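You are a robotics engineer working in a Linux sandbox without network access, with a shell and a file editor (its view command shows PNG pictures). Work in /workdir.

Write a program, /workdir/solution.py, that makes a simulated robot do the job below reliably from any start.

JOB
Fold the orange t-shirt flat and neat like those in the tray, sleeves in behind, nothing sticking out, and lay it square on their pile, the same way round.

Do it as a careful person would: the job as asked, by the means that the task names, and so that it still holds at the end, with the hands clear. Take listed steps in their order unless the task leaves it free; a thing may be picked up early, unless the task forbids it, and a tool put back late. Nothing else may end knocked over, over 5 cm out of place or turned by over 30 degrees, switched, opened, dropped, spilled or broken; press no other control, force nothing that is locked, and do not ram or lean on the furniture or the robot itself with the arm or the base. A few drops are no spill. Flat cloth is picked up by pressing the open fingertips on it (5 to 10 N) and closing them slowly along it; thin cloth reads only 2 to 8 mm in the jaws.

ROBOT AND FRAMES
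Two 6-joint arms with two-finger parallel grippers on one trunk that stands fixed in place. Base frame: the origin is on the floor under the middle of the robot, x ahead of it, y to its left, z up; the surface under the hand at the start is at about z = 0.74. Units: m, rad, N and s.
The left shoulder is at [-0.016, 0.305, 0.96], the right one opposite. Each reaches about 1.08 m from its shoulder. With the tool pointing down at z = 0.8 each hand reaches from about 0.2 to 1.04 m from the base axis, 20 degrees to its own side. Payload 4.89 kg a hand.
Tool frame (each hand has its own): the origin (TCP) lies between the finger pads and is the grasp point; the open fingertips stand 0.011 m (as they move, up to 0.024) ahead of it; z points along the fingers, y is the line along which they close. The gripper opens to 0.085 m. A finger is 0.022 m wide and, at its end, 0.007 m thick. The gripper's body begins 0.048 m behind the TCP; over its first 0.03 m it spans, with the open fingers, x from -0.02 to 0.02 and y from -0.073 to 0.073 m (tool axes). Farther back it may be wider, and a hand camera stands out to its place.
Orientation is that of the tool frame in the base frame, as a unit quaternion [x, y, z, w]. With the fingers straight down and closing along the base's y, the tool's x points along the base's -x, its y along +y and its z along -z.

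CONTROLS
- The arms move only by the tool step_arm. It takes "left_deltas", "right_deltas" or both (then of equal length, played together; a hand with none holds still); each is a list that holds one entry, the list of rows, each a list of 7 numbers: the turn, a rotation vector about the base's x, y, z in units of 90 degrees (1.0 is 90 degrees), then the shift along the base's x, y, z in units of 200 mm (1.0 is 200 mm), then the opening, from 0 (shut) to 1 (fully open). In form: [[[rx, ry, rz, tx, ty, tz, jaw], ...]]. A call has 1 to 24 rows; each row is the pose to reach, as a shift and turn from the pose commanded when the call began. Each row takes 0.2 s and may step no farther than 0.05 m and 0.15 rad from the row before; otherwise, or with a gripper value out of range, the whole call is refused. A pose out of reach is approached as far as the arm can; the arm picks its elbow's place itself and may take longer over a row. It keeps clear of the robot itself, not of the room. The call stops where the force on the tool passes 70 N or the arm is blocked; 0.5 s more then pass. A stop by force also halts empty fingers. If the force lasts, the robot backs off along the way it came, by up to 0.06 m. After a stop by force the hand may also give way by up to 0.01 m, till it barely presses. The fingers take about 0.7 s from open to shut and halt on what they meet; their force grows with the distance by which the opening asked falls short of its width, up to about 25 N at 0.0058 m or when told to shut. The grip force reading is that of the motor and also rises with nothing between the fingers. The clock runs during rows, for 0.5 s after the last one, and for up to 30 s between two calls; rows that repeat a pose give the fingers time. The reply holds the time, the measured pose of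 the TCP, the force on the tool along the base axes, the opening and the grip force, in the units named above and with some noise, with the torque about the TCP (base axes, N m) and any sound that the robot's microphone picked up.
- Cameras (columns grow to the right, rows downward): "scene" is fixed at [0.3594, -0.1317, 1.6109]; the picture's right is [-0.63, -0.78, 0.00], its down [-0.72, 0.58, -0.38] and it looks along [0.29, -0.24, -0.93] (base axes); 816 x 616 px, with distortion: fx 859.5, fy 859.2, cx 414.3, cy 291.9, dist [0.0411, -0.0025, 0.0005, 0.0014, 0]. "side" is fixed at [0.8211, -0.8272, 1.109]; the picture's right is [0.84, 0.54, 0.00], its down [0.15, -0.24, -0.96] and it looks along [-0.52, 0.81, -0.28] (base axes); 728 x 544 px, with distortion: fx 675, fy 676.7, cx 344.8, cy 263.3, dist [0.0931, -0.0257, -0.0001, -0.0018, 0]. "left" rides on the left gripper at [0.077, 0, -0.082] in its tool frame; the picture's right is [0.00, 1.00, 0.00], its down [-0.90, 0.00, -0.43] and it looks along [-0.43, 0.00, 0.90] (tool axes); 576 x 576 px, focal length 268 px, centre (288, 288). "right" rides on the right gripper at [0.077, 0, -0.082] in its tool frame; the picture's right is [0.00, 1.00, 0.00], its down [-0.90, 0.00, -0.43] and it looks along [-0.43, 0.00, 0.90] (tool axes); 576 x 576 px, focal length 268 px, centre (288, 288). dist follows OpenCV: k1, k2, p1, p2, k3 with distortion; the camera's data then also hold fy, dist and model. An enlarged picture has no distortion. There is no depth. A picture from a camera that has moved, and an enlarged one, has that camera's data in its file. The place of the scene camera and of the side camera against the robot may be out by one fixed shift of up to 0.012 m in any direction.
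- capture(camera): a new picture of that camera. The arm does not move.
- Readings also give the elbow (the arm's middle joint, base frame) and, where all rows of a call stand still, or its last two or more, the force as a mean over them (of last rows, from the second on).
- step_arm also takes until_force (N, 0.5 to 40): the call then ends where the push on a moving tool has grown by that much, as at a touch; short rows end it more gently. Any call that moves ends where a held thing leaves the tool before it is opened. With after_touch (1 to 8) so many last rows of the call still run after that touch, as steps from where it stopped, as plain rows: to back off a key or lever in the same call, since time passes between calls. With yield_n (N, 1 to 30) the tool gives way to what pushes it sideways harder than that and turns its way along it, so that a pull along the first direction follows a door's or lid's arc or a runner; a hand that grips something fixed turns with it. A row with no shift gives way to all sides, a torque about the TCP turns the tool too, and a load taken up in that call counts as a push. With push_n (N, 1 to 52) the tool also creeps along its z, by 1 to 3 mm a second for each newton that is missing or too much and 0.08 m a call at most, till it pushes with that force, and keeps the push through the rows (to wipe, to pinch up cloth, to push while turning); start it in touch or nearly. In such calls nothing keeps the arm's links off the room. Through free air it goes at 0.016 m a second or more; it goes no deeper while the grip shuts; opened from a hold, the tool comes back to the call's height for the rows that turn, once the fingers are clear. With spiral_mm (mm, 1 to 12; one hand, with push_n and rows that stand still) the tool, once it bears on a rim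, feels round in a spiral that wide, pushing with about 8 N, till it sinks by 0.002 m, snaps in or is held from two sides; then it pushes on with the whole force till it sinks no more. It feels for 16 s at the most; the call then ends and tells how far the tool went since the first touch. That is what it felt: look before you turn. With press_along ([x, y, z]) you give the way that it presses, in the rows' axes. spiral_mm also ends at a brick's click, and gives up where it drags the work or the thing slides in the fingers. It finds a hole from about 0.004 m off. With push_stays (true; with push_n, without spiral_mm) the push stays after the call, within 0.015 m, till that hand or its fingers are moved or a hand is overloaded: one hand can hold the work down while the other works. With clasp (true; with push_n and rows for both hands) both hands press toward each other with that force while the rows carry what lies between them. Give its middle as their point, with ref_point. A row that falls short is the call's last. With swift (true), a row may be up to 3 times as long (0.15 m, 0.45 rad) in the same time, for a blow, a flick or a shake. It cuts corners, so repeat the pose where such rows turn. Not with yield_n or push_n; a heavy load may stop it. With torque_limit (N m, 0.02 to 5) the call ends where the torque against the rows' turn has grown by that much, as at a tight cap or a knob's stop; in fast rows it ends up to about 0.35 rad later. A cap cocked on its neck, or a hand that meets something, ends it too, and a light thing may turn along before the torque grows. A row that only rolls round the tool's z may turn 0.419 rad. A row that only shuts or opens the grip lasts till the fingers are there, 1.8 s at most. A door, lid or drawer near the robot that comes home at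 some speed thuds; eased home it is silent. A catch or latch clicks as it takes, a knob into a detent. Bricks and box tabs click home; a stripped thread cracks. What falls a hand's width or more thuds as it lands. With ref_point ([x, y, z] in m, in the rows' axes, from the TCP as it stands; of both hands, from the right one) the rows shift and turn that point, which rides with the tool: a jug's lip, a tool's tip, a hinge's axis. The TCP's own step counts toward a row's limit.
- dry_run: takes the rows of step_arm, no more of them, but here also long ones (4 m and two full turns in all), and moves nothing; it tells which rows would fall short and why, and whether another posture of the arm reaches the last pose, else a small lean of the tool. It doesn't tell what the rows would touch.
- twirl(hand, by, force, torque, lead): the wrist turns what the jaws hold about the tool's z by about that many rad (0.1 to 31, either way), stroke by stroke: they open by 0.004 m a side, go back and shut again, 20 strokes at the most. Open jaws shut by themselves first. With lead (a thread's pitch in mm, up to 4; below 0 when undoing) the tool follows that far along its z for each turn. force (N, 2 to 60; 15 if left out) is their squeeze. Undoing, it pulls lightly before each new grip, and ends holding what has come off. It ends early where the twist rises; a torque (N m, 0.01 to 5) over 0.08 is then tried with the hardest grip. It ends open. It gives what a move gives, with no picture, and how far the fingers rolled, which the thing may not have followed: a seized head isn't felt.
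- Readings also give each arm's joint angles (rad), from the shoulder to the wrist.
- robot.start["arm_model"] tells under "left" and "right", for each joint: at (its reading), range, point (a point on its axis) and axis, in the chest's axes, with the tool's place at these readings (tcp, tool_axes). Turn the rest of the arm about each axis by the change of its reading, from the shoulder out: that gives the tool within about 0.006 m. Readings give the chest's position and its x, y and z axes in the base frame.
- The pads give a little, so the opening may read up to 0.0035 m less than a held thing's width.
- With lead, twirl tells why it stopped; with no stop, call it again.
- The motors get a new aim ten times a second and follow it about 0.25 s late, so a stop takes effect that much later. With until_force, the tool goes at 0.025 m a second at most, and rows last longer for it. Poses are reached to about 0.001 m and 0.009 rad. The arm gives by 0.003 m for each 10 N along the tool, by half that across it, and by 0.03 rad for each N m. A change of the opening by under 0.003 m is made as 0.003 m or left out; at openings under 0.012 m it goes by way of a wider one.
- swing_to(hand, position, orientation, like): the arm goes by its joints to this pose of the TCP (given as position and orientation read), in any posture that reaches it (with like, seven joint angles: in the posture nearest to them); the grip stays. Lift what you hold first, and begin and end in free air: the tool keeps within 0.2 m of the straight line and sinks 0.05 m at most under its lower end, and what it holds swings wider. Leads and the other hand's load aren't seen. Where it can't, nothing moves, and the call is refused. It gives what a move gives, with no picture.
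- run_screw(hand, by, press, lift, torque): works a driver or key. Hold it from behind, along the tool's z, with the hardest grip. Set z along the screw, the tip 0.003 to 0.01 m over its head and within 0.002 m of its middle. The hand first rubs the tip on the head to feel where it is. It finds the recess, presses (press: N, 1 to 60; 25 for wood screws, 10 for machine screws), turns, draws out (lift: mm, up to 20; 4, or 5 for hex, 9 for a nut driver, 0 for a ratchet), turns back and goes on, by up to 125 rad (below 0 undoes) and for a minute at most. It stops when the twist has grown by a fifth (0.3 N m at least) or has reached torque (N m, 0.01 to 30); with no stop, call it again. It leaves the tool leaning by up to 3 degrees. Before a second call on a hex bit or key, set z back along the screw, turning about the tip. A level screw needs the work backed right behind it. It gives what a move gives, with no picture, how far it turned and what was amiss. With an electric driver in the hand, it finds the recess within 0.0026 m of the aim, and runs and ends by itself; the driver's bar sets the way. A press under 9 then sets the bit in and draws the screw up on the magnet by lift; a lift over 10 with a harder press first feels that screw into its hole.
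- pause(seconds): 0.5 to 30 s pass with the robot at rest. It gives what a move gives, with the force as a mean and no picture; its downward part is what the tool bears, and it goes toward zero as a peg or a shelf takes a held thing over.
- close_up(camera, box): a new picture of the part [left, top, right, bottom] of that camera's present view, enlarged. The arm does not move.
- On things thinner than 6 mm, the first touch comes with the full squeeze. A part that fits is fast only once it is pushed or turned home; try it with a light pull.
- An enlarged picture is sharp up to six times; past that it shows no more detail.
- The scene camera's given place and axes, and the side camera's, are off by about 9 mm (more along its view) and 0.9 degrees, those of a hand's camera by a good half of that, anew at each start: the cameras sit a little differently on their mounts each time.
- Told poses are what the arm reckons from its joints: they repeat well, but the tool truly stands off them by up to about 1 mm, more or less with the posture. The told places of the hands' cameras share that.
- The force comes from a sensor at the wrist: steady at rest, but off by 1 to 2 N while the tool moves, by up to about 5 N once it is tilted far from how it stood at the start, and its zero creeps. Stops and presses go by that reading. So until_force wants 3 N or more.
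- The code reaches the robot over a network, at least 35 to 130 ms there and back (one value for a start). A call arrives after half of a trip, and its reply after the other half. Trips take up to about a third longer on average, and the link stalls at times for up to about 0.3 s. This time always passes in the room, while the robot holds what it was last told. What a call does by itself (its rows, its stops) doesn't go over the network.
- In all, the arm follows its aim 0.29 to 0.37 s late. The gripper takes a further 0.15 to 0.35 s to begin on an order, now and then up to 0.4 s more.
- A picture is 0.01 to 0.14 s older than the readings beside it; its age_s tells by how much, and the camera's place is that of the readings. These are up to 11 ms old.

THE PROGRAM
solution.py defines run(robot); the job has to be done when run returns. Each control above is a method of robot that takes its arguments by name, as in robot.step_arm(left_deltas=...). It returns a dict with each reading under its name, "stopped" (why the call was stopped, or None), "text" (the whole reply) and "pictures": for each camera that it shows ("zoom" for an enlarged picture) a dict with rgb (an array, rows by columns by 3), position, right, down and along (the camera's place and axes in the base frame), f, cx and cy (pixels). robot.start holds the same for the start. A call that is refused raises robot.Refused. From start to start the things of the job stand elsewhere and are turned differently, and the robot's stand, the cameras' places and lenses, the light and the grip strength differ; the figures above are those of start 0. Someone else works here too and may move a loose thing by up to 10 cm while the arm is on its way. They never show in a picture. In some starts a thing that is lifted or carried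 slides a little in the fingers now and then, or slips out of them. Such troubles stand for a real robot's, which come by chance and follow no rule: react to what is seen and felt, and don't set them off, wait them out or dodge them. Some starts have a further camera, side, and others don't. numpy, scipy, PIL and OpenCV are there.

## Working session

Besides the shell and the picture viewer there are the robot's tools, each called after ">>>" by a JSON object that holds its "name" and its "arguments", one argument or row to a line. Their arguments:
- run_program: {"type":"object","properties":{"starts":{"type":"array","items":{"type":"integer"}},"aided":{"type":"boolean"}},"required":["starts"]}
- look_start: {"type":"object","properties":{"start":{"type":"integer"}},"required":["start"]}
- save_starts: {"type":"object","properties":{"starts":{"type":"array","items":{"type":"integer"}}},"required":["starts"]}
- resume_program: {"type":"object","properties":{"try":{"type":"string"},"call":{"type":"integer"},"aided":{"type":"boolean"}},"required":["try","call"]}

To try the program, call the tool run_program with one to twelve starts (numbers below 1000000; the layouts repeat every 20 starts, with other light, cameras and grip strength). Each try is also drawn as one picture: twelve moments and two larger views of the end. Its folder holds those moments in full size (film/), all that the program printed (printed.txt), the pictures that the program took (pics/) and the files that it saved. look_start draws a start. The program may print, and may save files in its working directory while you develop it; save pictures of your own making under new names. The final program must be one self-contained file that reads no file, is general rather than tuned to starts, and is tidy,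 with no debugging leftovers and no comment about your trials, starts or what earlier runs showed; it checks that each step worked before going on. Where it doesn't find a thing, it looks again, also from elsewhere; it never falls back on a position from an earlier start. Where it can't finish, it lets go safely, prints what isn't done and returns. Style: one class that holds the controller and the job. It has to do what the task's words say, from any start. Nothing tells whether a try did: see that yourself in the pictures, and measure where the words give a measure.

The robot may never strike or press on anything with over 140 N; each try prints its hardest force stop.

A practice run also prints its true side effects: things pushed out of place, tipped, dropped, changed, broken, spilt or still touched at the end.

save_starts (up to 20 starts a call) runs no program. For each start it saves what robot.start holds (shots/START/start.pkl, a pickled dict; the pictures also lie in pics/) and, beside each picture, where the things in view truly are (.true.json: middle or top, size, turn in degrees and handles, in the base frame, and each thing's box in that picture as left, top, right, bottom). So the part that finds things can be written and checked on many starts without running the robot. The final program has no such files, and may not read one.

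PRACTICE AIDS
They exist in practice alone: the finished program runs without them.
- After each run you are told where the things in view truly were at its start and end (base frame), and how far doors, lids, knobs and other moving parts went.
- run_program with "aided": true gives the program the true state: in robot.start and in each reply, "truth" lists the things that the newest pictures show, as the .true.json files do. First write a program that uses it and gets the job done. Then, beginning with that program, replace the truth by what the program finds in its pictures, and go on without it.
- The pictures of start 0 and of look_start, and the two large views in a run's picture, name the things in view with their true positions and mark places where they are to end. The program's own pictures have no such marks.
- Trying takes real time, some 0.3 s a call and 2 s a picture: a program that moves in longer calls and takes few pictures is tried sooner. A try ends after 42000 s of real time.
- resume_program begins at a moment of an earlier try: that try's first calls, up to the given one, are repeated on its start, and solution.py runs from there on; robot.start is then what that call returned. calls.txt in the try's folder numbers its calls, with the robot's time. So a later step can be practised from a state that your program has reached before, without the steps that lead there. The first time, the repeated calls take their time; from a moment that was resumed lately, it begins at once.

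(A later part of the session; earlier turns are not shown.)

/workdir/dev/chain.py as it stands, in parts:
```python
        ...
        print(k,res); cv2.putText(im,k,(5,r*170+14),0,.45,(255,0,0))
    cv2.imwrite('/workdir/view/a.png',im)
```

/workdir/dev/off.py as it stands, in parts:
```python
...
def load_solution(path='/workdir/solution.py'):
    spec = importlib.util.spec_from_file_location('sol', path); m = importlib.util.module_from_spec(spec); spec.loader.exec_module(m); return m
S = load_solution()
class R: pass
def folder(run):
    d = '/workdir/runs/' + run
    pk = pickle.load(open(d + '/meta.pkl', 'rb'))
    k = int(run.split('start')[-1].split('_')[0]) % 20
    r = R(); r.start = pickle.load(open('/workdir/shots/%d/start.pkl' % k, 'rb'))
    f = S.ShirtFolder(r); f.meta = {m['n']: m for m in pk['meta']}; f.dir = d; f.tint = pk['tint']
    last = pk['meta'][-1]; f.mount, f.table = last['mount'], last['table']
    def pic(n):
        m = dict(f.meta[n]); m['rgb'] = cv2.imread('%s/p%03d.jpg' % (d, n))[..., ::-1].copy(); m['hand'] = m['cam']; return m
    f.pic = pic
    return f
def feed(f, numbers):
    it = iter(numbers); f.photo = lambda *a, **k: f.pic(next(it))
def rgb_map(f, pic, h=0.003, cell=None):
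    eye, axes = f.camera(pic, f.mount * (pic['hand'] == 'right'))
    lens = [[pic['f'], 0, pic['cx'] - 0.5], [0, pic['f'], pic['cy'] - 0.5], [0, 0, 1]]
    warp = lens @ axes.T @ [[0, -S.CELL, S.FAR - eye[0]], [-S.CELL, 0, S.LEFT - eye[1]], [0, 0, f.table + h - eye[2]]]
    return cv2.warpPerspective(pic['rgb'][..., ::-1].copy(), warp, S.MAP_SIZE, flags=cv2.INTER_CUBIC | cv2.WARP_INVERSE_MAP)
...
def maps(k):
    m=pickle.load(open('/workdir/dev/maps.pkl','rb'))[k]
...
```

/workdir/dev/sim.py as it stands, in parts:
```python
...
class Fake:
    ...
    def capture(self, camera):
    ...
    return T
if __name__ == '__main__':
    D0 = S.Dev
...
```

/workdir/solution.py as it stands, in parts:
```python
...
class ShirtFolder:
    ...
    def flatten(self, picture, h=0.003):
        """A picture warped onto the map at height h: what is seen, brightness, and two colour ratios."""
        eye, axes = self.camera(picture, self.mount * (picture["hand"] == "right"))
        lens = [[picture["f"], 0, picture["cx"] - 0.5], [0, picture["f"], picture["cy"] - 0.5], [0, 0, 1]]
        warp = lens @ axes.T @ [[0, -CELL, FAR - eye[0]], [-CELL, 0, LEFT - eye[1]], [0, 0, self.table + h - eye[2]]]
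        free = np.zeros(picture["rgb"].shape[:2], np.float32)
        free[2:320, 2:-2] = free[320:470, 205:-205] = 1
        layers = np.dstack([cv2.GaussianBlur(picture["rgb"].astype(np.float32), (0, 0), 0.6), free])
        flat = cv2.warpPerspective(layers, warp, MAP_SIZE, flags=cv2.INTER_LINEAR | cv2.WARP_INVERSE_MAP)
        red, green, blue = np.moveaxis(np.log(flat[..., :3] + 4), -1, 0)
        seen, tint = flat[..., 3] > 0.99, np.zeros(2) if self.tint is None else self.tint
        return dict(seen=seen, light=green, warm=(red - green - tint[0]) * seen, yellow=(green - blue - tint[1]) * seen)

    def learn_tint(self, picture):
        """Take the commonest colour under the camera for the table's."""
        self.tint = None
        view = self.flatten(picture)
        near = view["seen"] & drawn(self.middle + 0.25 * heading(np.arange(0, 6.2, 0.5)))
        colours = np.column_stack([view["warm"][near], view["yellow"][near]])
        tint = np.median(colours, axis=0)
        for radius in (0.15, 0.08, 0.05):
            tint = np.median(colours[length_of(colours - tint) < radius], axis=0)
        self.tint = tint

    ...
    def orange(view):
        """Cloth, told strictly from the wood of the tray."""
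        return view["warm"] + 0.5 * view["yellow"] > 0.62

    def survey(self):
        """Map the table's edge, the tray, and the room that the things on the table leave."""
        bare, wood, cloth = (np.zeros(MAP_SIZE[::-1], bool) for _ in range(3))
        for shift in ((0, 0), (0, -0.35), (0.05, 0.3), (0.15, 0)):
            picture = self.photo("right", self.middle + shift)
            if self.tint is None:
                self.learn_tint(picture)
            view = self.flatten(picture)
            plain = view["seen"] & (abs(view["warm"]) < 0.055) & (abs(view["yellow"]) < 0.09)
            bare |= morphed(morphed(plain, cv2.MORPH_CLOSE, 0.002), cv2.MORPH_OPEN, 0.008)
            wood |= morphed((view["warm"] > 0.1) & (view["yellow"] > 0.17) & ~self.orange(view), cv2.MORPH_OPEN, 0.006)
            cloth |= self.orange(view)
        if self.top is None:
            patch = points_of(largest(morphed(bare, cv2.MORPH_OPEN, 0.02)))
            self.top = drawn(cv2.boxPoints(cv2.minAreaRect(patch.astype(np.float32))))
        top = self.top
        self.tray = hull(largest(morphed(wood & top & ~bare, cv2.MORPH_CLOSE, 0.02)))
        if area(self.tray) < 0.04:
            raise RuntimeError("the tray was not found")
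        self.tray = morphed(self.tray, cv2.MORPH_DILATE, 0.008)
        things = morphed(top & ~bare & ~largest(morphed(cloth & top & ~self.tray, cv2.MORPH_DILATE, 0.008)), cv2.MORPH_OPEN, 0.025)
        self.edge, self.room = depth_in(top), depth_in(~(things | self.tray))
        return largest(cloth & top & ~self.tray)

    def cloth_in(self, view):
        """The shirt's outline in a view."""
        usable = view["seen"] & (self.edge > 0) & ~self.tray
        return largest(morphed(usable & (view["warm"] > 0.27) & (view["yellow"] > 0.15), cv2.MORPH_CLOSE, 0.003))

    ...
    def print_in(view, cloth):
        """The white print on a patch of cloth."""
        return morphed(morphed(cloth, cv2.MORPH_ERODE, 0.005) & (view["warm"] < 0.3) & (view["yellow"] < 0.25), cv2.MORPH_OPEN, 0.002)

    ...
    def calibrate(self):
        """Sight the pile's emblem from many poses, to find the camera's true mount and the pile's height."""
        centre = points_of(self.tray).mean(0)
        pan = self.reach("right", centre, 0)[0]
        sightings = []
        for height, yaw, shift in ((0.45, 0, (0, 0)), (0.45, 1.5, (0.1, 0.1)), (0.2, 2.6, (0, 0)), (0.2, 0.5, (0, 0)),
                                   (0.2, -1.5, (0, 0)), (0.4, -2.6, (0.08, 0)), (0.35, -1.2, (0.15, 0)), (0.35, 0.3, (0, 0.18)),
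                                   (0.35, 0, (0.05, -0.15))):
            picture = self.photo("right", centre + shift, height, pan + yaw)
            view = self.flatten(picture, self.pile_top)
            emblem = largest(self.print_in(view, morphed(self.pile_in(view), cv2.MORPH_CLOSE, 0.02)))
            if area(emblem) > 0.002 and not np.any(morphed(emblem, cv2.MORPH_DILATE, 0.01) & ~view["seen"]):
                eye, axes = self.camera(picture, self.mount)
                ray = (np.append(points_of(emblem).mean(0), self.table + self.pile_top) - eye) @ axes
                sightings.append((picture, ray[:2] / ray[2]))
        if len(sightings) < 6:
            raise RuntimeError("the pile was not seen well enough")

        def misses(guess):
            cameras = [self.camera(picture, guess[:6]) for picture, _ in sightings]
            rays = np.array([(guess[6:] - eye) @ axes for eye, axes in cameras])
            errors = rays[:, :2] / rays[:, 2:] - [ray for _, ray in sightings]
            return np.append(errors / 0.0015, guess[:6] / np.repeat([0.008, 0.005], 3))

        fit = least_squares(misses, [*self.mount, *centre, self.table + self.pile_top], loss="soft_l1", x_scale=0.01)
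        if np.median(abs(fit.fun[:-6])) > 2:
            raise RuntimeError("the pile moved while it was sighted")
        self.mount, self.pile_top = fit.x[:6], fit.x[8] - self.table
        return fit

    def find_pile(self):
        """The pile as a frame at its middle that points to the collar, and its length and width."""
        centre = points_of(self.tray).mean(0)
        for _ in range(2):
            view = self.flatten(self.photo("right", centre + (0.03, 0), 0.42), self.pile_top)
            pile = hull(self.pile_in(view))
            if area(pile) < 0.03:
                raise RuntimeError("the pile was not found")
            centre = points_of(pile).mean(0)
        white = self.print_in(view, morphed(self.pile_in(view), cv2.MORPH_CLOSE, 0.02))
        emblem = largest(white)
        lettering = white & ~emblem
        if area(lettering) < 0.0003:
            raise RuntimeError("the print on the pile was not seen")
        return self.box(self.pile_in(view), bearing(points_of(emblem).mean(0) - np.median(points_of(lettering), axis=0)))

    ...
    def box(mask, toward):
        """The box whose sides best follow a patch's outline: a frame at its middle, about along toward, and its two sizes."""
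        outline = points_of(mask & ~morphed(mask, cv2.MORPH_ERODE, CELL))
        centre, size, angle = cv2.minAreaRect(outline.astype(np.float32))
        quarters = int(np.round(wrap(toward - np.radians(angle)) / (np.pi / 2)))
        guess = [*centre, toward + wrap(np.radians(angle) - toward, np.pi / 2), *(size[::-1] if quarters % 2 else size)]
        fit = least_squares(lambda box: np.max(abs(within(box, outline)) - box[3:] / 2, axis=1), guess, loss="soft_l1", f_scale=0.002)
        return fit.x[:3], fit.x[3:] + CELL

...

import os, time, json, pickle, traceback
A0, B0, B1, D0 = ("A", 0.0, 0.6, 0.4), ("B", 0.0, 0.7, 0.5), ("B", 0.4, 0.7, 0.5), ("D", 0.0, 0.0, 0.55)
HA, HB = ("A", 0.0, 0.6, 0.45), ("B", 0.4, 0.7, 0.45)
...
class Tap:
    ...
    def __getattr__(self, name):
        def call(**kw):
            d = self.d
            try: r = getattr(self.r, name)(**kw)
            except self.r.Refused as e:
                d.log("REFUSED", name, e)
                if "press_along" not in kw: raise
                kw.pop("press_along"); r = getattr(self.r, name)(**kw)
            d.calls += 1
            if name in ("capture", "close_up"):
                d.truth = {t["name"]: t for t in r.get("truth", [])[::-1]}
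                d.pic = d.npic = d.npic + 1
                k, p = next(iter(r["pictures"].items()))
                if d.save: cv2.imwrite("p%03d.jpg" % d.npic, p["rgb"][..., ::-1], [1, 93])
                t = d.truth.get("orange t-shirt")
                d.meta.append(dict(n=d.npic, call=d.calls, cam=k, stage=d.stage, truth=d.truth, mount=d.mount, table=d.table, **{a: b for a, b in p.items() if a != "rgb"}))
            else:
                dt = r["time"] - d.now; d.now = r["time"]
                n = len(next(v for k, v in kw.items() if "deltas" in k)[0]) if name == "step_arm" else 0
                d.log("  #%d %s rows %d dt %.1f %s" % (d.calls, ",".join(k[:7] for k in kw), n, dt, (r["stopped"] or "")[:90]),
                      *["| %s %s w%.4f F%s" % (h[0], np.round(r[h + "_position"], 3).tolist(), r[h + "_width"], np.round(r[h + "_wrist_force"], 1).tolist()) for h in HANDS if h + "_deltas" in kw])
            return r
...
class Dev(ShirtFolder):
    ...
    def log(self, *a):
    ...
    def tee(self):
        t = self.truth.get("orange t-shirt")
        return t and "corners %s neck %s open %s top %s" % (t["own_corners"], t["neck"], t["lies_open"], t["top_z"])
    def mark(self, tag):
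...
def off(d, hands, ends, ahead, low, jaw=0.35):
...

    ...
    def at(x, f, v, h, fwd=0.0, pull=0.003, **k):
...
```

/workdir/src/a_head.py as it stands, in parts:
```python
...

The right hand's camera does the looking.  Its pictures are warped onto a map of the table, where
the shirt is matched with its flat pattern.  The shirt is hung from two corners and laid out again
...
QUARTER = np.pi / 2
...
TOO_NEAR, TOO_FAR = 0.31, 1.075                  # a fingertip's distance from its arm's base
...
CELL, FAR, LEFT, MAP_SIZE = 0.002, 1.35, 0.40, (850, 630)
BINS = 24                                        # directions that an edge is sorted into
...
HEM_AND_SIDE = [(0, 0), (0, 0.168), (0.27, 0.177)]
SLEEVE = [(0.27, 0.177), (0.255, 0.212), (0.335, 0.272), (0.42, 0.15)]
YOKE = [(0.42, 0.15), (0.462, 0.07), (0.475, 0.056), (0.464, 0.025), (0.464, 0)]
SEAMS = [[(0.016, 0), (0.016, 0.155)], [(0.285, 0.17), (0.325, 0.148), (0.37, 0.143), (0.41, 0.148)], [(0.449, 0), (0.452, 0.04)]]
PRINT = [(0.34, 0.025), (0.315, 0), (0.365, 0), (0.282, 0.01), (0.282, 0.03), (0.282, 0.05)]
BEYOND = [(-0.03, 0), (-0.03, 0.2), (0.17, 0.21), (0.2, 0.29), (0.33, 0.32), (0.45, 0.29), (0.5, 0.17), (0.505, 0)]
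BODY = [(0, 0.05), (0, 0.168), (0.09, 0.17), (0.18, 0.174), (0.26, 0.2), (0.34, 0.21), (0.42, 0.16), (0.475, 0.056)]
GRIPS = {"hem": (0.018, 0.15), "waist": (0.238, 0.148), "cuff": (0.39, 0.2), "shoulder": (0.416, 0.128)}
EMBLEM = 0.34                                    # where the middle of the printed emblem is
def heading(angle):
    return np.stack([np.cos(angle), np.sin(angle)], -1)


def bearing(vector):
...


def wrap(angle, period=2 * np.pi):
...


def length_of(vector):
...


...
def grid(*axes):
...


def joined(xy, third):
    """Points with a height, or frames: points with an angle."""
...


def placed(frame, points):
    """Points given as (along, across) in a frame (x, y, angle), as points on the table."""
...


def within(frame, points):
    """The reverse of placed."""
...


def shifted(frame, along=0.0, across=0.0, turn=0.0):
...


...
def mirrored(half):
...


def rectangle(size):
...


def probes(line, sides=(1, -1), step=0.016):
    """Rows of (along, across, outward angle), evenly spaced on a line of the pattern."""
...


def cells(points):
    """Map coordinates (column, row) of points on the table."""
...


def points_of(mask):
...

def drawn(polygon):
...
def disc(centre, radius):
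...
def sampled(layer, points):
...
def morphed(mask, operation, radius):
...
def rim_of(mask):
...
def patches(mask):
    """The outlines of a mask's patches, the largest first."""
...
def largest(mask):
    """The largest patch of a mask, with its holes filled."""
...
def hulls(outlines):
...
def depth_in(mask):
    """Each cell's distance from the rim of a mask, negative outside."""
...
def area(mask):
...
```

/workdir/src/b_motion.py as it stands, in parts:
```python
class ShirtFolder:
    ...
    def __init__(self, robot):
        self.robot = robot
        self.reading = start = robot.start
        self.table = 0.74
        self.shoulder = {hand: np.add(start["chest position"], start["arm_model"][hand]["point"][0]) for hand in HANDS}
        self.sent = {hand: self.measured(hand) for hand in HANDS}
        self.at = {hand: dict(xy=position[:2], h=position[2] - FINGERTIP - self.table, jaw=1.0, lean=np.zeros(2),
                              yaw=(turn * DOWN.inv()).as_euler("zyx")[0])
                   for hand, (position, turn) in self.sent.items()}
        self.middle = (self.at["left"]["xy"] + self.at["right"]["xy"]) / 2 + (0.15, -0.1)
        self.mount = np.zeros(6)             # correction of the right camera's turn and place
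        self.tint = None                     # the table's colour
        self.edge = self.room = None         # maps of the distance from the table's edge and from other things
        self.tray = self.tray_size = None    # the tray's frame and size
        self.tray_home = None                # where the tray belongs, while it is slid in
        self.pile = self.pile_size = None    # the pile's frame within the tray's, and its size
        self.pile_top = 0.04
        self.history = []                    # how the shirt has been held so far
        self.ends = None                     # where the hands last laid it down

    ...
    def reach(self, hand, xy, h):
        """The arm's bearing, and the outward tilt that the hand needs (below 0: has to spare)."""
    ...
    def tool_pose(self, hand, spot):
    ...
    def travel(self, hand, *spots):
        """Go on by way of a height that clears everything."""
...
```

```bash
cd /workdir; cat > src/c_vision.py <<'E'
    # ------------------------------------------------------------------ seeing the table

    def photo(self, xy, height=0.55, yaw=0.0):
        """A picture from the right hand, with the point xy in the middle of what the fingers leave free."""
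        spot, base = dict(xy=np.asarray(xy), h=height, yaw=yaw, jaw=1.0, lean=np.zeros(2)), self.shoulder["right"][:2]
        for _ in range(12):
            position, turn = self.tool_pose("right", spot)
            eye, ray = position + turn.apply([0.077, 0, -0.082]), turn.apply([-0.12, 0, 1])
            spot["xy"] = spot["xy"] + 0.35 * (xy - (eye + ray * (self.table - eye[2]) / ray[2])[:2])
        spot["xy"] = base + heading(bearing(spot["xy"] - base)) * np.clip(length_of(spot["xy"] - base), TOO_NEAR + 0.02, 0.95)
        self.travel("right", dict(spot, speed=0.6), dict(rows=1))
        return self.snap()

    def snap(self):
        return self.robot.capture(camera="right")["pictures"]["right"]

    @staticmethod
    def camera(picture, mount):
        axes = np.column_stack([picture["right"], picture["down"], picture["along"]])
        return picture["position"] + axes @ mount[3:], axes @ Rotation.from_rotvec(mount[:3]).as_matrix()

    def flatten(self, picture, h=0.003):
        """A picture warped onto the map at height h: what is seen, brightness, and two colour ratios."""
        eye, axes = self.camera(picture, self.mount)
        lens = [[picture["f"], 0, picture["cx"] - 0.5], [0, picture["f"], picture["cy"] - 0.5], [0, 0, 1]]
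        warp = lens @ axes.T @ [[0, -CELL, FAR - eye[0]], [-CELL, 0, LEFT - eye[1]], [0, 0, self.table + h - eye[2]]]
        free = np.zeros(picture["rgb"].shape[:2], np.float32)
        free[2:320, 2:-2] = 1
        free[320:470, 205:-205] = self.at["right"]["jaw"] > 0.9
        layers = np.dstack([cv2.GaussianBlur(picture["rgb"].astype(np.float32), (0, 0), 0.6), free])
        flat = cv2.warpPerspective(layers, warp, MAP_SIZE, flags=cv2.INTER_LINEAR | cv2.WARP_INVERSE_MAP)
        red, green, blue = np.moveaxis(np.log(flat[..., :3] + 4), -1, 0)
        seen, tint = flat[..., 3] > 0.99, np.zeros(2) if self.tint is None else self.tint
        return dict(seen=seen, light=green, warm=(red - green - tint[0]) * seen, yellow=(green - blue - tint[1]) * seen)

    def learn_tint(self, picture):
        """Take the commonest colour under the camera for the table's."""
        view = self.flatten(picture)
        near = view["seen"] & disc(self.middle, 0.25)
        colours = np.column_stack([view["warm"][near], view["yellow"][near]])
        tint = np.median(colours, axis=0)
        for radius in (0.15, 0.08, 0.05):
            tint = np.median(colours[length_of(colours - tint) < radius], axis=0)
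        self.tint = tint

    @staticmethod
    def orange(view):
        """Cloth, told strictly from the wood of the tray."""
        return view["warm"] + 0.5 * view["yellow"] > 0.62

    def wood(self, view):
        return morphed((view["warm"] > 0.1) & (view["yellow"] > 0.17) & ~self.orange(view), cv2.MORPH_OPEN, 0.006)

    def tray_mask(self, margin):
        return drawn(placed(self.tray, rectangle(self.tray_size + 2 * margin)))

    def survey(self):
        """Map the table's edge, the tray and the other things on the table; returns the cloth beside the tray."""
        bare, wood, cloth = (np.zeros(MAP_SIZE[::-1], bool) for _ in range(3))
        for shift in ((0, 0), (0, -0.35), (0.05, 0.3), (0.15, 0)):
            picture = self.photo(self.middle + shift)
            if self.tint is None:
                self.learn_tint(picture)
            view = self.flatten(picture)
            plain = view["seen"] & (abs(view["warm"]) < 0.055) & (abs(view["yellow"]) < 0.09)
            bare |= morphed(morphed(plain, cv2.MORPH_CLOSE, 0.002), cv2.MORPH_OPEN, 0.008)
            wood |= self.wood(view)
            cloth |= self.orange(view)
        if self.edge is None:
            patch = points_of(largest(morphed(bare, cv2.MORPH_OPEN, 0.02)))
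            if len(patch) * CELL ** 2 < 0.3:
                self.tint = None
                raise RuntimeError("the table was not found")
            self.edge = depth_in(drawn(cv2.boxPoints(cv2.minAreaRect(patch.astype(np.float32)))))
        top = self.edge > 0
        self.fit_tray(wood & top & ~bare)
        cloth = largest(cloth & top & ~self.tray_mask(0.008))
        things = morphed(top & ~bare & ~self.tray_mask(0.02) & ~morphed(cloth, cv2.MORPH_DILATE, 0.008), cv2.MORPH_OPEN, 0.025)
        self.room = -depth_in(hulls([patch for patch in patches(things) if cv2.contourArea(patch) * CELL ** 2 > 0.01])) - 0.01
        return cloth

    @staticmethod
    def box(mask, toward):
        """The box whose sides best follow a patch's outline: a frame at its middle, about along toward, and its two sizes."""
        outline = points_of(rim_of(mask))
        centre, size, angle = cv2.minAreaRect(outline.astype(np.float32))
        quarters = int(np.round(wrap(toward - np.radians(angle)) / QUARTER))
        guess = [*centre, toward + wrap(np.radians(angle) - toward, QUARTER), *(size[::-1] if quarters % 2 else size)]
        fit = least_squares(lambda box: np.max(abs(within(box[:3], outline)) - box[3:] / 2, axis=1), guess, loss="soft_l1", f_scale=0.002)
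        return fit.x[:3], fit.x[3:] + CELL

    def fit_tray(self, wood):
        mask = hulls(patches(morphed(wood, cv2.MORPH_CLOSE, 0.02))[:1])
        if area(mask) < 0.05:
            raise RuntimeError("the tray was not found")
        self.tray, self.tray_size = self.box(mask, 0.0 if self.tray is None else self.tray[2])

    def find_tray(self):
        """Look at the tray from straight above; returns the picture."""
        for _ in range(3):
            expected = self.tray[:2]
            picture = self.photo(expected + (0.03, 0), 0.42)
            self.fit_tray(self.wood(self.flatten(picture, 0.012)) & (self.edge > -0.01) & disc(expected, 0.34))
            if length_of(self.tray[:2] - expected) < 0.04:
                break
        return picture

    def pile_in(self, view):
        return largest(morphed(self.orange(view) & self.tray_mask(0.03), cv2.MORPH_OPEN, 0.004))

    def calibrate(self):
        """Sight the pile's emblem from many poses, to find the camera's true mount and the pile's height."""
        centre, sightings = self.tray[:2], []
        pan = self.reach("right", centre, 0.0)[0]
        for height, yaw, shift in ((0.45, 0, (0, 0)), (0.45, 1.5, (0.1, 0.1)), (0.2, 2.6, (0, 0)), (0.2, 0.5, (0, 0)),
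                                   (0.2, -1.5, (0, 0)), (0.4, -2.6, (0.08, 0)), (0.35, -1.2, (0.15, 0)), (0.35, 0.3, (0, 0.18)),
                                   (0.35, 0, (0.05, -0.15))):
            picture = self.photo(centre + shift, height, pan + yaw)
            view = self.flatten(picture, self.pile_top)
            emblem = largest(self.print_in(view, morphed(self.pile_in(view), cv2.MORPH_CLOSE, 0.02)))
            if area(emblem) > 0.002 and not np.any(morphed(emblem, cv2.MORPH_DILATE, 0.01) & ~view["seen"]):
                eye, axes = self.camera(picture, self.mount)
                ray = (joined(points_of(emblem).mean(0), self.table + self.pile_top) - eye) @ axes
                sightings.append((picture, ray[:2] / ray[2]))
        if len(sightings) < 6:
            raise RuntimeError("the pile was not seen well enough")

        def misses(guess):
            cameras = [self.camera(picture, guess[:6]) for picture, _ in sightings]
            rays = np.array([(guess[6:] - eye) @ axes for eye, axes in cameras])
            errors = rays[:, :2] / rays[:, 2:] - [ray for _, ray in sightings]
            return np.append(errors / 0.0015, guess[:6] / np.repeat([0.008, 0.005], 3))

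        fit = least_squares(misses, [*self.mount, *centre, self.table + self.pile_top], loss="soft_l1", x_scale=0.01)
        if np.percentile(abs(fit.fun[:-6]), 90) > 5:
            raise RuntimeError("the pile moved while it was sighted")
        self.mount, self.pile_top = fit.x[:6], fit.x[8] - self.table

    def find_pile(self):
        """Measure where the pile lies in the tray; returns its frame, at its middle and pointing to the collar."""
        view = self.flatten(self.find_tray(), self.pile_top)
        pile = self.pile_in(view)
        shirt = self.print_frame(view, morphed(pile, cv2.MORPH_CLOSE, 0.02)) if area(pile) > 0.03 else None
        if shirt is None:
            raise RuntimeError("the pile was not found")
        frame, self.pile_size = self.box(pile, shirt[2])
        self.pile = joined(within(self.tray, frame[:2]), (frame[2] + shirt[2]) / 2 - self.tray[2])
        return shifted(self.tray, *self.pile)

    # ------------------------------------------------------------------ seeing the shirt

    def cloth_in(self, view):
        """The shirt's outline in a view."""
        usable = view["seen"] & (self.edge > 0) & ~self.tray_mask(0.008)
        return largest(morphed(usable & (view["warm"] > 0.27) & (view["yellow"] > 0.15), cv2.MORPH_CLOSE, 0.003))

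    def look(self, cloth, height=0.55, h=0.003):
        """Look at the shirt, which is thought to cover a patch, and move on until all of it is in the picture."""
        for _ in range(3):
            if area(cloth) < 0.008:
                break
            points = points_of(cloth)
            view = self.flatten(self.photo((points.min(0) + points.max(0)) / 2, height), h)
            view["cloth"] = cloth = self.cloth_in(view)
            if not np.any(morphed(cloth, cv2.MORPH_DILATE, 0.006) & ~view["seen"]):
                break
            height += 0.03
        if area(cloth) < 0.008:
            raise RuntimeError("the shirt was not found on the table")
        return dict(view, points=points_of(cloth), h=h)

    def confirm(self, view, xy):
        """Check, from over a grip, that the shirt still lies as it did in a view."""
        now = self.flatten(self.snap(), view["h"])
        cloth = self.cloth_in(now)
        gone = morphed(view["cloth"] & ~cloth & now["seen"] & disc(xy, 0.15), cv2.MORPH_OPEN, 0.012)
        if area(gone) > 0.25 * area(view["cloth"] & now["seen"] & disc(xy, 0.15)) or not np.any(cloth & disc(xy, 0.006)):
            raise RuntimeError("the shirt has moved")

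    @staticmethod
    def print_in(view, cloth):
        """The white print on a patch of cloth."""
        return morphed(morphed(cloth, cv2.MORPH_ERODE, 0.005) & (view["warm"] < 0.3) & (view["yellow"] < 0.25), cv2.MORPH_OPEN, 0.002)

    def print_frame(self, view, cloth):
        """The shirt's frame as its print tells it, or None unless both emblem and lettering show in full."""
        emblem = largest(self.print_in(view, cloth))
        if area(emblem) < 0.003:
            return None
        centre = points_of(emblem).mean(0)
        ring = morphed(cloth, cv2.MORPH_ERODE, 0.005) & disc(centre, 0.1) & ~morphed(emblem, cv2.MORPH_DILATE, 0.006)
        ground = np.median(view["warm"][ring])
        letters = points_of(ring & (view["warm"] < 0.7 * ground))
        if len(letters) * CELL ** 2 < 0.0005:
            return None
        angle = bearing(centre - np.median(letters, axis=0))
        for _ in range(2):
            local = within(joined(centre, angle), letters)
            local = local[abs(local[:, 0] + 0.058) < 0.022]
            if len(local) < 50 or np.ptp(local[:, 1]) < 0.1:
                return None
            angle -= np.arctan(np.polyfit(local[:, 1], local[:, 0], 1)[0])
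        return shifted(joined(centre, angle), -EMBLEM)

    def evidence(self, view):
        """How well each place round the shirt suits each kind of probe, by the probe's direction, on a grid of double cells."""
        square = view["points"].mean(0) + grid(*[np.arange(-300, 300) * CELL] * 2).reshape(600, 600, 2)
        cloth, light = sampled(view["cloth"], square), sampled(view["light"], square)
        white = sampled(self.print_in(view, view["cloth"]), square)
        soft = cv2.GaussianBlur(cloth.astype(np.float32), (0, 0), 3)
        outward = np.arctan2(*np.gradient(-soft)[::-1])
        rim = rim_of(cloth) & (sampled(self.edge, square) > 0.006)
        inner = morphed(cloth, cv2.MORPH_ERODE, 0.008) & ~morphed(white, cv2.MORPH_DILATE, 0.008)

        def near(mask, sigma):
            distance = cv2.distanceTransform((~mask).astype(np.uint8), cv2.DIST_L2, 3)[::2, ::2]
            return np.exp(-(np.minimum(distance, 50) * CELL / sigma) ** 2 / 2)

        angles, dips = np.arange(BINS) * 2 * np.pi / BINS, []
        for angle in angles[:BINS // 2]:
            across, along = within(np.array([0, 0, angle]), grid(*[np.arange(-12, 13)] * 2)).T.reshape(2, 25, 25)
            bands = [np.exp(-((across - shift) / 0.8) ** 2 / 2 - (along / 5) ** 2 / 2) for shift in (-2.5, 0, 2.5)]
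            before, on, after = (cv2.filter2D(light, -1, band / band.sum()) for band in bands)
            dips.append(np.minimum(before, after) - on)
        least = np.maximum(3 * np.median(abs(np.array(dips)[:, inner])), 0.8 * np.max(dips, axis=0))
        return dict(rim=[near(rim & (abs(wrap(outward - angle)) < 0.3), 0.009) for angle in angles],
                    seam=[near(inner & (dip >= least), 0.007) for dip in dips] * 2,
                    white=[near(white, 0.008)] * BINS, cloth=[soft[::2, ::2]] * BINS, corner=square[0, 0])

    @staticmethod
    def match(evidence, kind, rows, frame, steps):
        """The summed evidence for probes of the pattern, for a frame shifted by up to so many grid steps each way."""
        middles = np.round((placed(frame, rows[:, :2]) - evidence["corner"]) / (2 * CELL)).astype(int)
        turns = np.round((rows[:, 2] + frame[2]) * BINS / (2 * np.pi)).astype(int) % BINS
        return sum(evidence[kind][turn][i - steps:i + steps + 1, j - steps:j + steps + 1]
                   for (i, j), turn in zip(np.clip(middles, steps, 299 - steps), turns))

    @staticmethod
    def peak(scores):
        """The best of the scores that match gives, and the shift that it stands for."""
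        return scores.max(), (np.array(np.unravel_index(scores.argmax(), scores.shape)) - len(scores) // 2) * 2 * CELL

    def fit_shirt(self, view):
        """Add to a view the frame (at the hem's middle, pointing to the collar) where the pattern fits best, and its score."""
        view["evidence"] = evidence = self.evidence(view)
        kinds = [("rim", probes(HEM_AND_SIDE), 1.0), ("rim", probes(SLEEVE), 0.5), ("rim", probes(YOKE), 1.3),
                 ("seam", np.vstack([probes(seam) for seam in SEAMS]), 0.9), ("white", joined(mirrored(PRINT), 0.0), 1.2),
                 ("cloth", probes(BEYOND, step=0.025), -1.5)]

        def fitted(frame, steps):
            score, shift = self.peak(sum(weight * self.match(evidence, kind, rows, frame, steps) for kind, rows, weight in kinds))
            return score, frame + joined(shift, 0.0)

        fits = [fitted(shifted(joined(view["points"].mean(0), angle), -0.25), 40) for angle in np.radians(np.arange(0, 360, 3))]
        middle = shifted(max(fits, key=lambda fit: fit[0])[1], 0.25)
        fits = [fitted(shifted(middle + (0, 0, turn), -0.25), 3) for turn in np.radians(np.arange(-2, 2.1, 0.5))]
        view["score"], view["frame"] = max(fits, key=lambda fit: fit[0])

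    def corners(self, view):
        """The shirt's corners that lie open to be pinched, by name and side: where, how to close, and how doubtful."""
        frame, found = view["frame"], {}
        local = within(frame, view["points"])
        for side in (1, -1):
            for name, line, closing in (("hem", [(0, 0.07), (0, 0.168), (0.1, 0.171)], np.radians(45)),
                                        ("shoulder", YOKE[:4], np.radians(118))):
                rows = probes(line, [side], 0.008)
                strayed = length_of(grid(*[np.arange(-7, 8) * 2 * CELL] * 2)).reshape(15, 15)
                score, shift = self.peak(self.match(view["evidence"], "rim", rows, frame, 7) / len(rows) - 5 * strayed)
                if score > 0.5:
                    found[name, side] = placed(frame, np.multiply(GRIPS[name], (1, side))) + shift, frame[2] + side * closing, 1 - score
            sleeve = local[(side * local[:, 1] > 0.15) & (local[:, 0] > 0.2)]
            if len(sleeve):
                xy, way, blunt = self.tip(view["points"], placed(frame, sleeve[np.argmax(sleeve @ heading(side * 0.9))]))
                if blunt < 0.4 and length_of(within(frame, xy) - (0.36, side * 0.23)) < 0.1:
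                    found["cuff", side] = xy, way + QUARTER, blunt
        return found

    @staticmethod
    def tip(points, end):
        """Where to pinch the tip of cloth that ends at a point, the way that it points, and how blunt it is."""
        near = points[length_of(points - end) < 0.05]
        way = bearing(end - near.mean(0))
        return end - 0.025 * heading(way), way, len(near) * CELL ** 2 / (np.pi * 0.05 ** 2)

E
cat > src/d_spread.py <<'E'
E
cat > src/e_fold.py <<'E'
E
cat src/a_head.py src/b_motion.py src/c_vision.py > /tmp/part.py
python3 - <<'E'
import re
s=open('/workdir/dev/off.py').read()
s=s.replace("S = load_solution()","import os\nS = load_solution(os.environ.get('SOL', '/workdir/solution.py'))")
s=s.replace("f.photo = lambda *a, **k: f.pic(next(it))","f.photo = lambda *a, **k: f.pic(next(it))")
s+='''
def furnish(f, k):
    m = maps(k); f.edge = S.depth_in(m['top']); f.tray, f.tray_size = f.box(m['tray'], 0.0); f.tray_size = f.tray_size - 0.016
    f.room = -S.depth_in(S.hulls([p for p in S.patches(m['things']) if cv2.contourArea(p) * S.CELL ** 2 > 0.01])) - 0.01
'''
open('/workdir/dev/off.py','w').write(s)
E
cat > dev/fit.py <<'E'
"""fit.py prefix : template fit + corners on all judged states of the runs with that prefix"""
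import sys, time, os; from off import *
globals().update({k: v for k, v in vars(S).items() if not k.startswith('__')})
def views(runs):
    for run in runs:
        f = folder(run); k = int(run.split('start')[1]) % 20; furnish(f, k); last = None
        for n, meta in f.meta.items():
            if meta.get('tag') == 'judge' and meta['stage'] != 'start':
                t = meta['truth'].get('orange t-shirt'); c = t and np.array(t['own_corners'])
                if t and last is not None and abs(c - last).max() < 0.03: continue
                last = c
                if 'tray' in meta: f.tray = meta['tray']
                p = f.pic(n); v = f.flatten(p); v['cloth'] = f.cloth_in(v); v['points'] = points_of(v['cloth']); v['h'] = 0.003
                if len(v['points']) > 2000: yield run, n, f, p, v, t
def draw(f, p, v, t, label, size=270):
    im = rgb_map(f, p)
    cv2.polylines(im, [cells(placed(v['frame'], mirrored(HEM_AND_SIDE + SLEEVE + YOKE))).astype(np.int32)], True, (255, 255, 255), 1)
    for (name, side), (xy, closing, doubt) in f.corners(v).items():
        col = dict(hem=(0, 255, 0), shoulder=(0, 255, 255), cuff=(255, 0, 0))[name]
        cv2.line(im, *[tuple(cells(xy + s * 0.019 * heading(closing)).astype(int).tolist()) for s in (1, -1)], col, 3)
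        cv2.putText(im, '%d' % (doubt * 10), tuple((cells(xy).astype(int) + (6, -6)).tolist()), 0, 0.55, col, 2)
    if t:
        for q, col in zip(t['own_corners'], [(0, 120, 0)] * 2 + [(120, 0, 0)] * 2): cv2.circle(im, tuple(cells(q[:2]).astype(int).tolist()), 4, col, 1)
    pf = f.print_frame(v, v['cloth'])
    if pf is not None: cv2.line(im, *[tuple(cells(placed(pf, (u, 0))).astype(int).tolist()) for u in (0, .47)], (255, 0, 255), 1)
    c = cells(v['points'].mean(0)).astype(int); im = cv2.resize(np.pad(im, ((200, 200), (200, 200), (0, 0)))[c[1] + 30:c[1] + 370, c[0] + 30:c[0] + 370], (size, size), interpolation=cv2.INTER_AREA)
    cv2.putText(im, label, (3, 14), 0, 0.45, (0, 255, 255), 1); return im
if __name__ == '__main__':
    ims = []
    for run, n, f, p, v, t in views(sorted(r for r in os.listdir('/workdir/runs') if r.startswith(sys.argv[1]))):
        t0 = time.time(); f.fit_shirt(v)
        ims.append(draw(f, p, v, t, '%s#%d %.0f' % (run.split('start')[1], n, v['score'])))
    print(len(ims), time.time() - t0)
    ims += [np.zeros_like(ims[0])] * (-len(ims) % 7); rows = [np.hstack(ims[i:i + 7]) for i in range(0, len(ims), 7)]
    cv2.imwrite('/workdir/view/a.png', np.vstack(rows[:6]))
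    if rows[6:]: cv2.imwrite('/workdir/view/b.png', np.vstack(rows[6:12]))
E
cd dev; SOL=/tmp/part.py python3 fit.py 009
```

```text
78 0.7820417881011963
```

View /workdir/view/a.png

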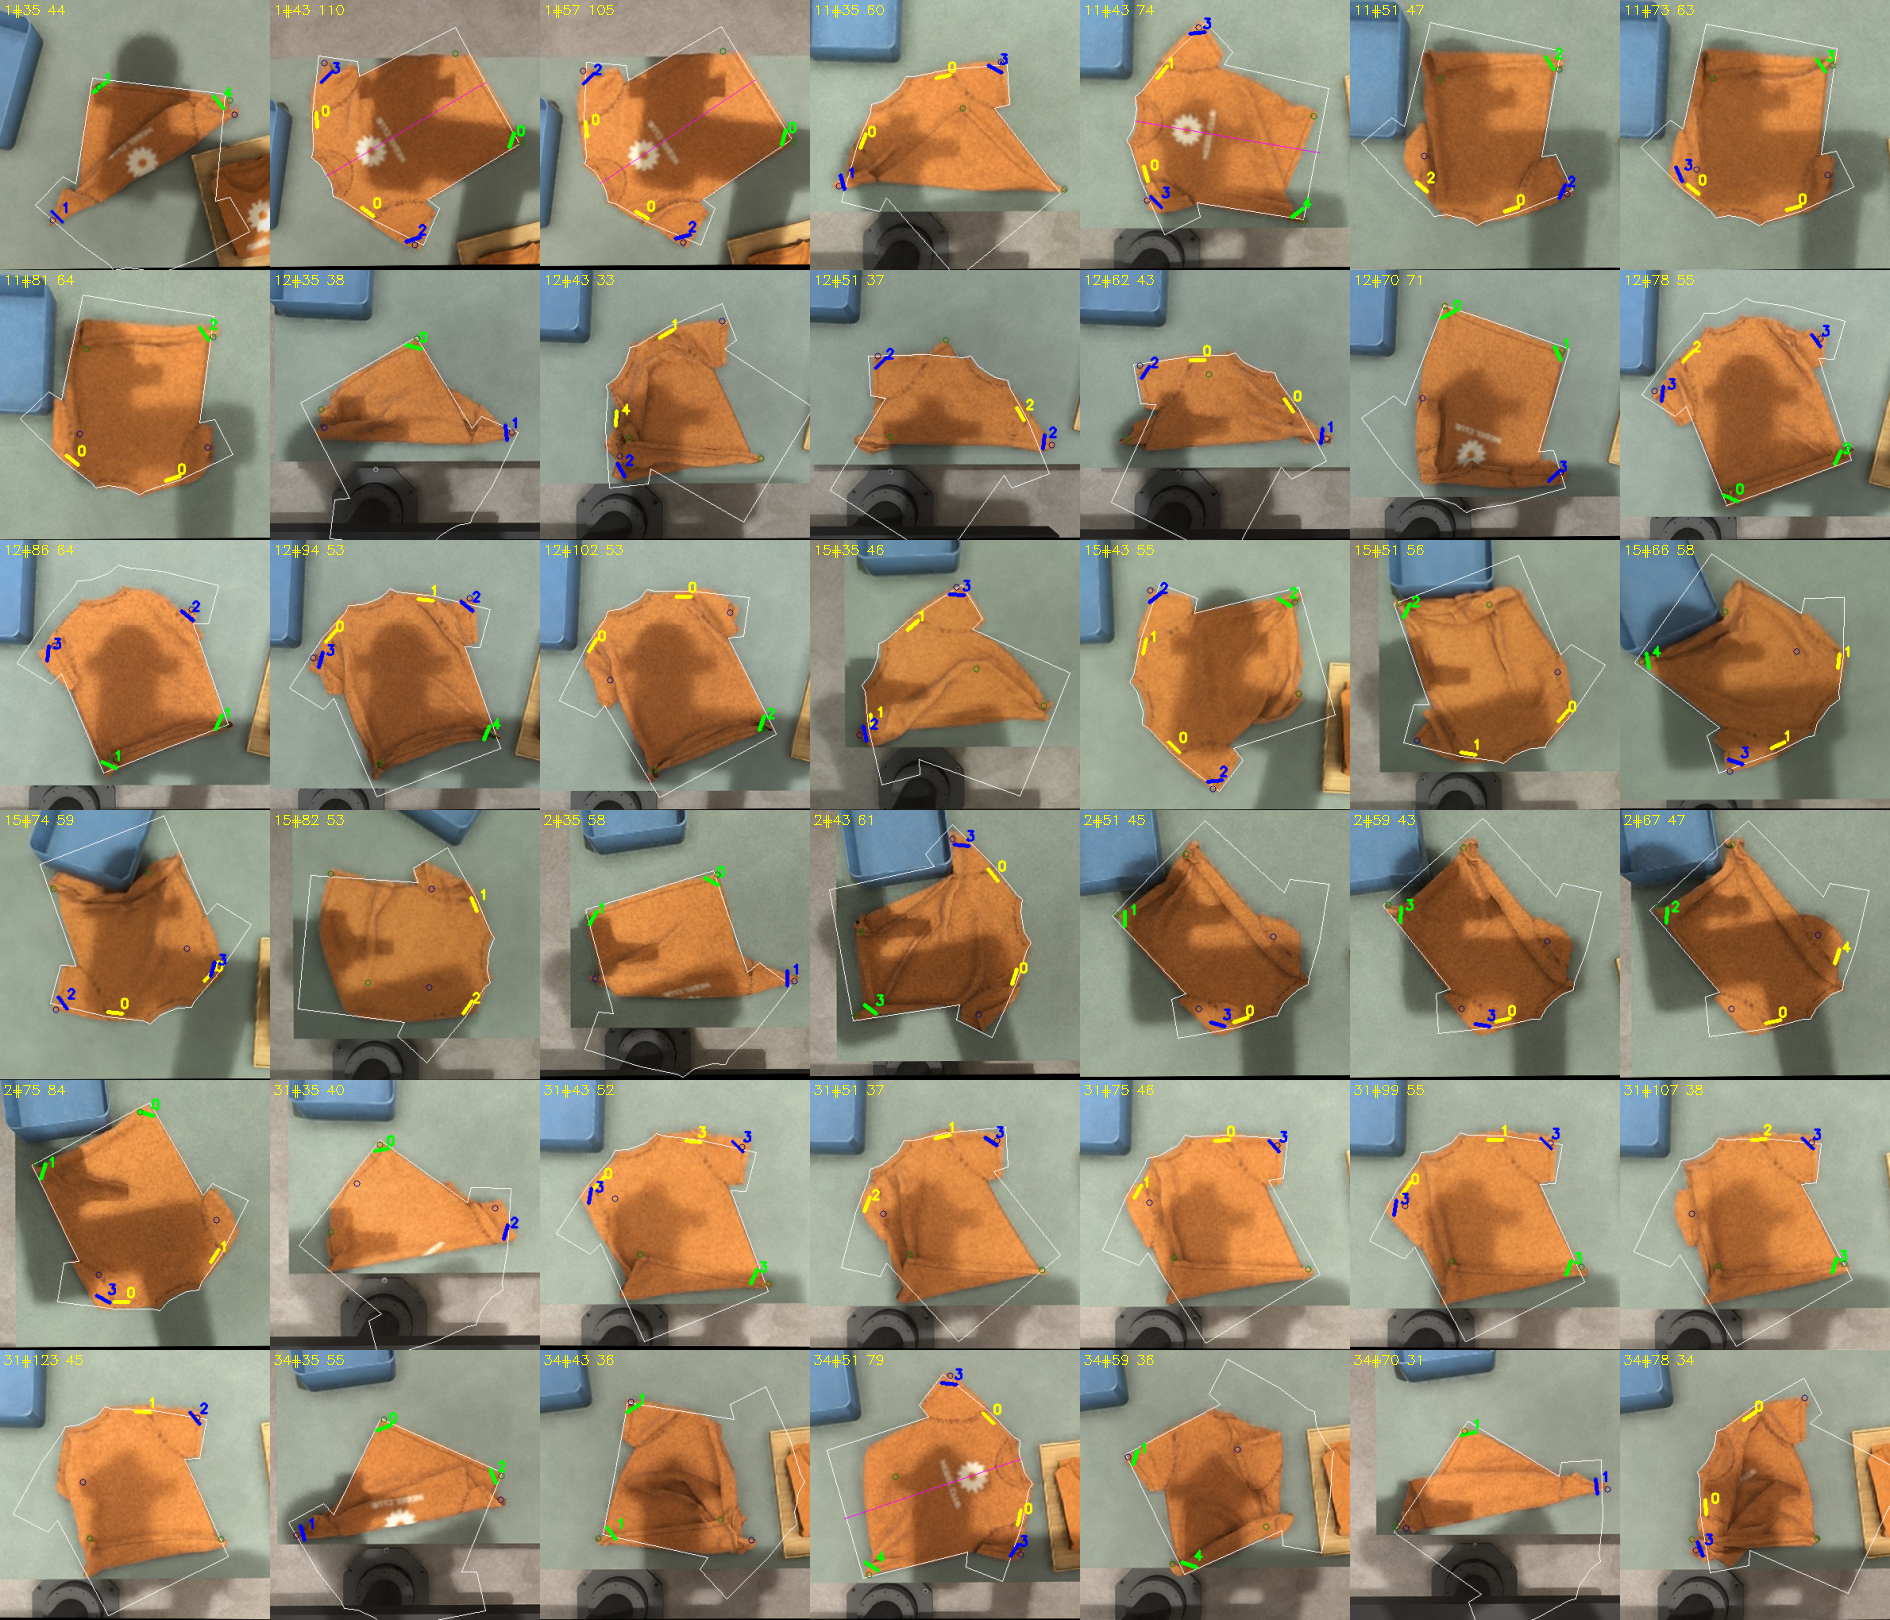

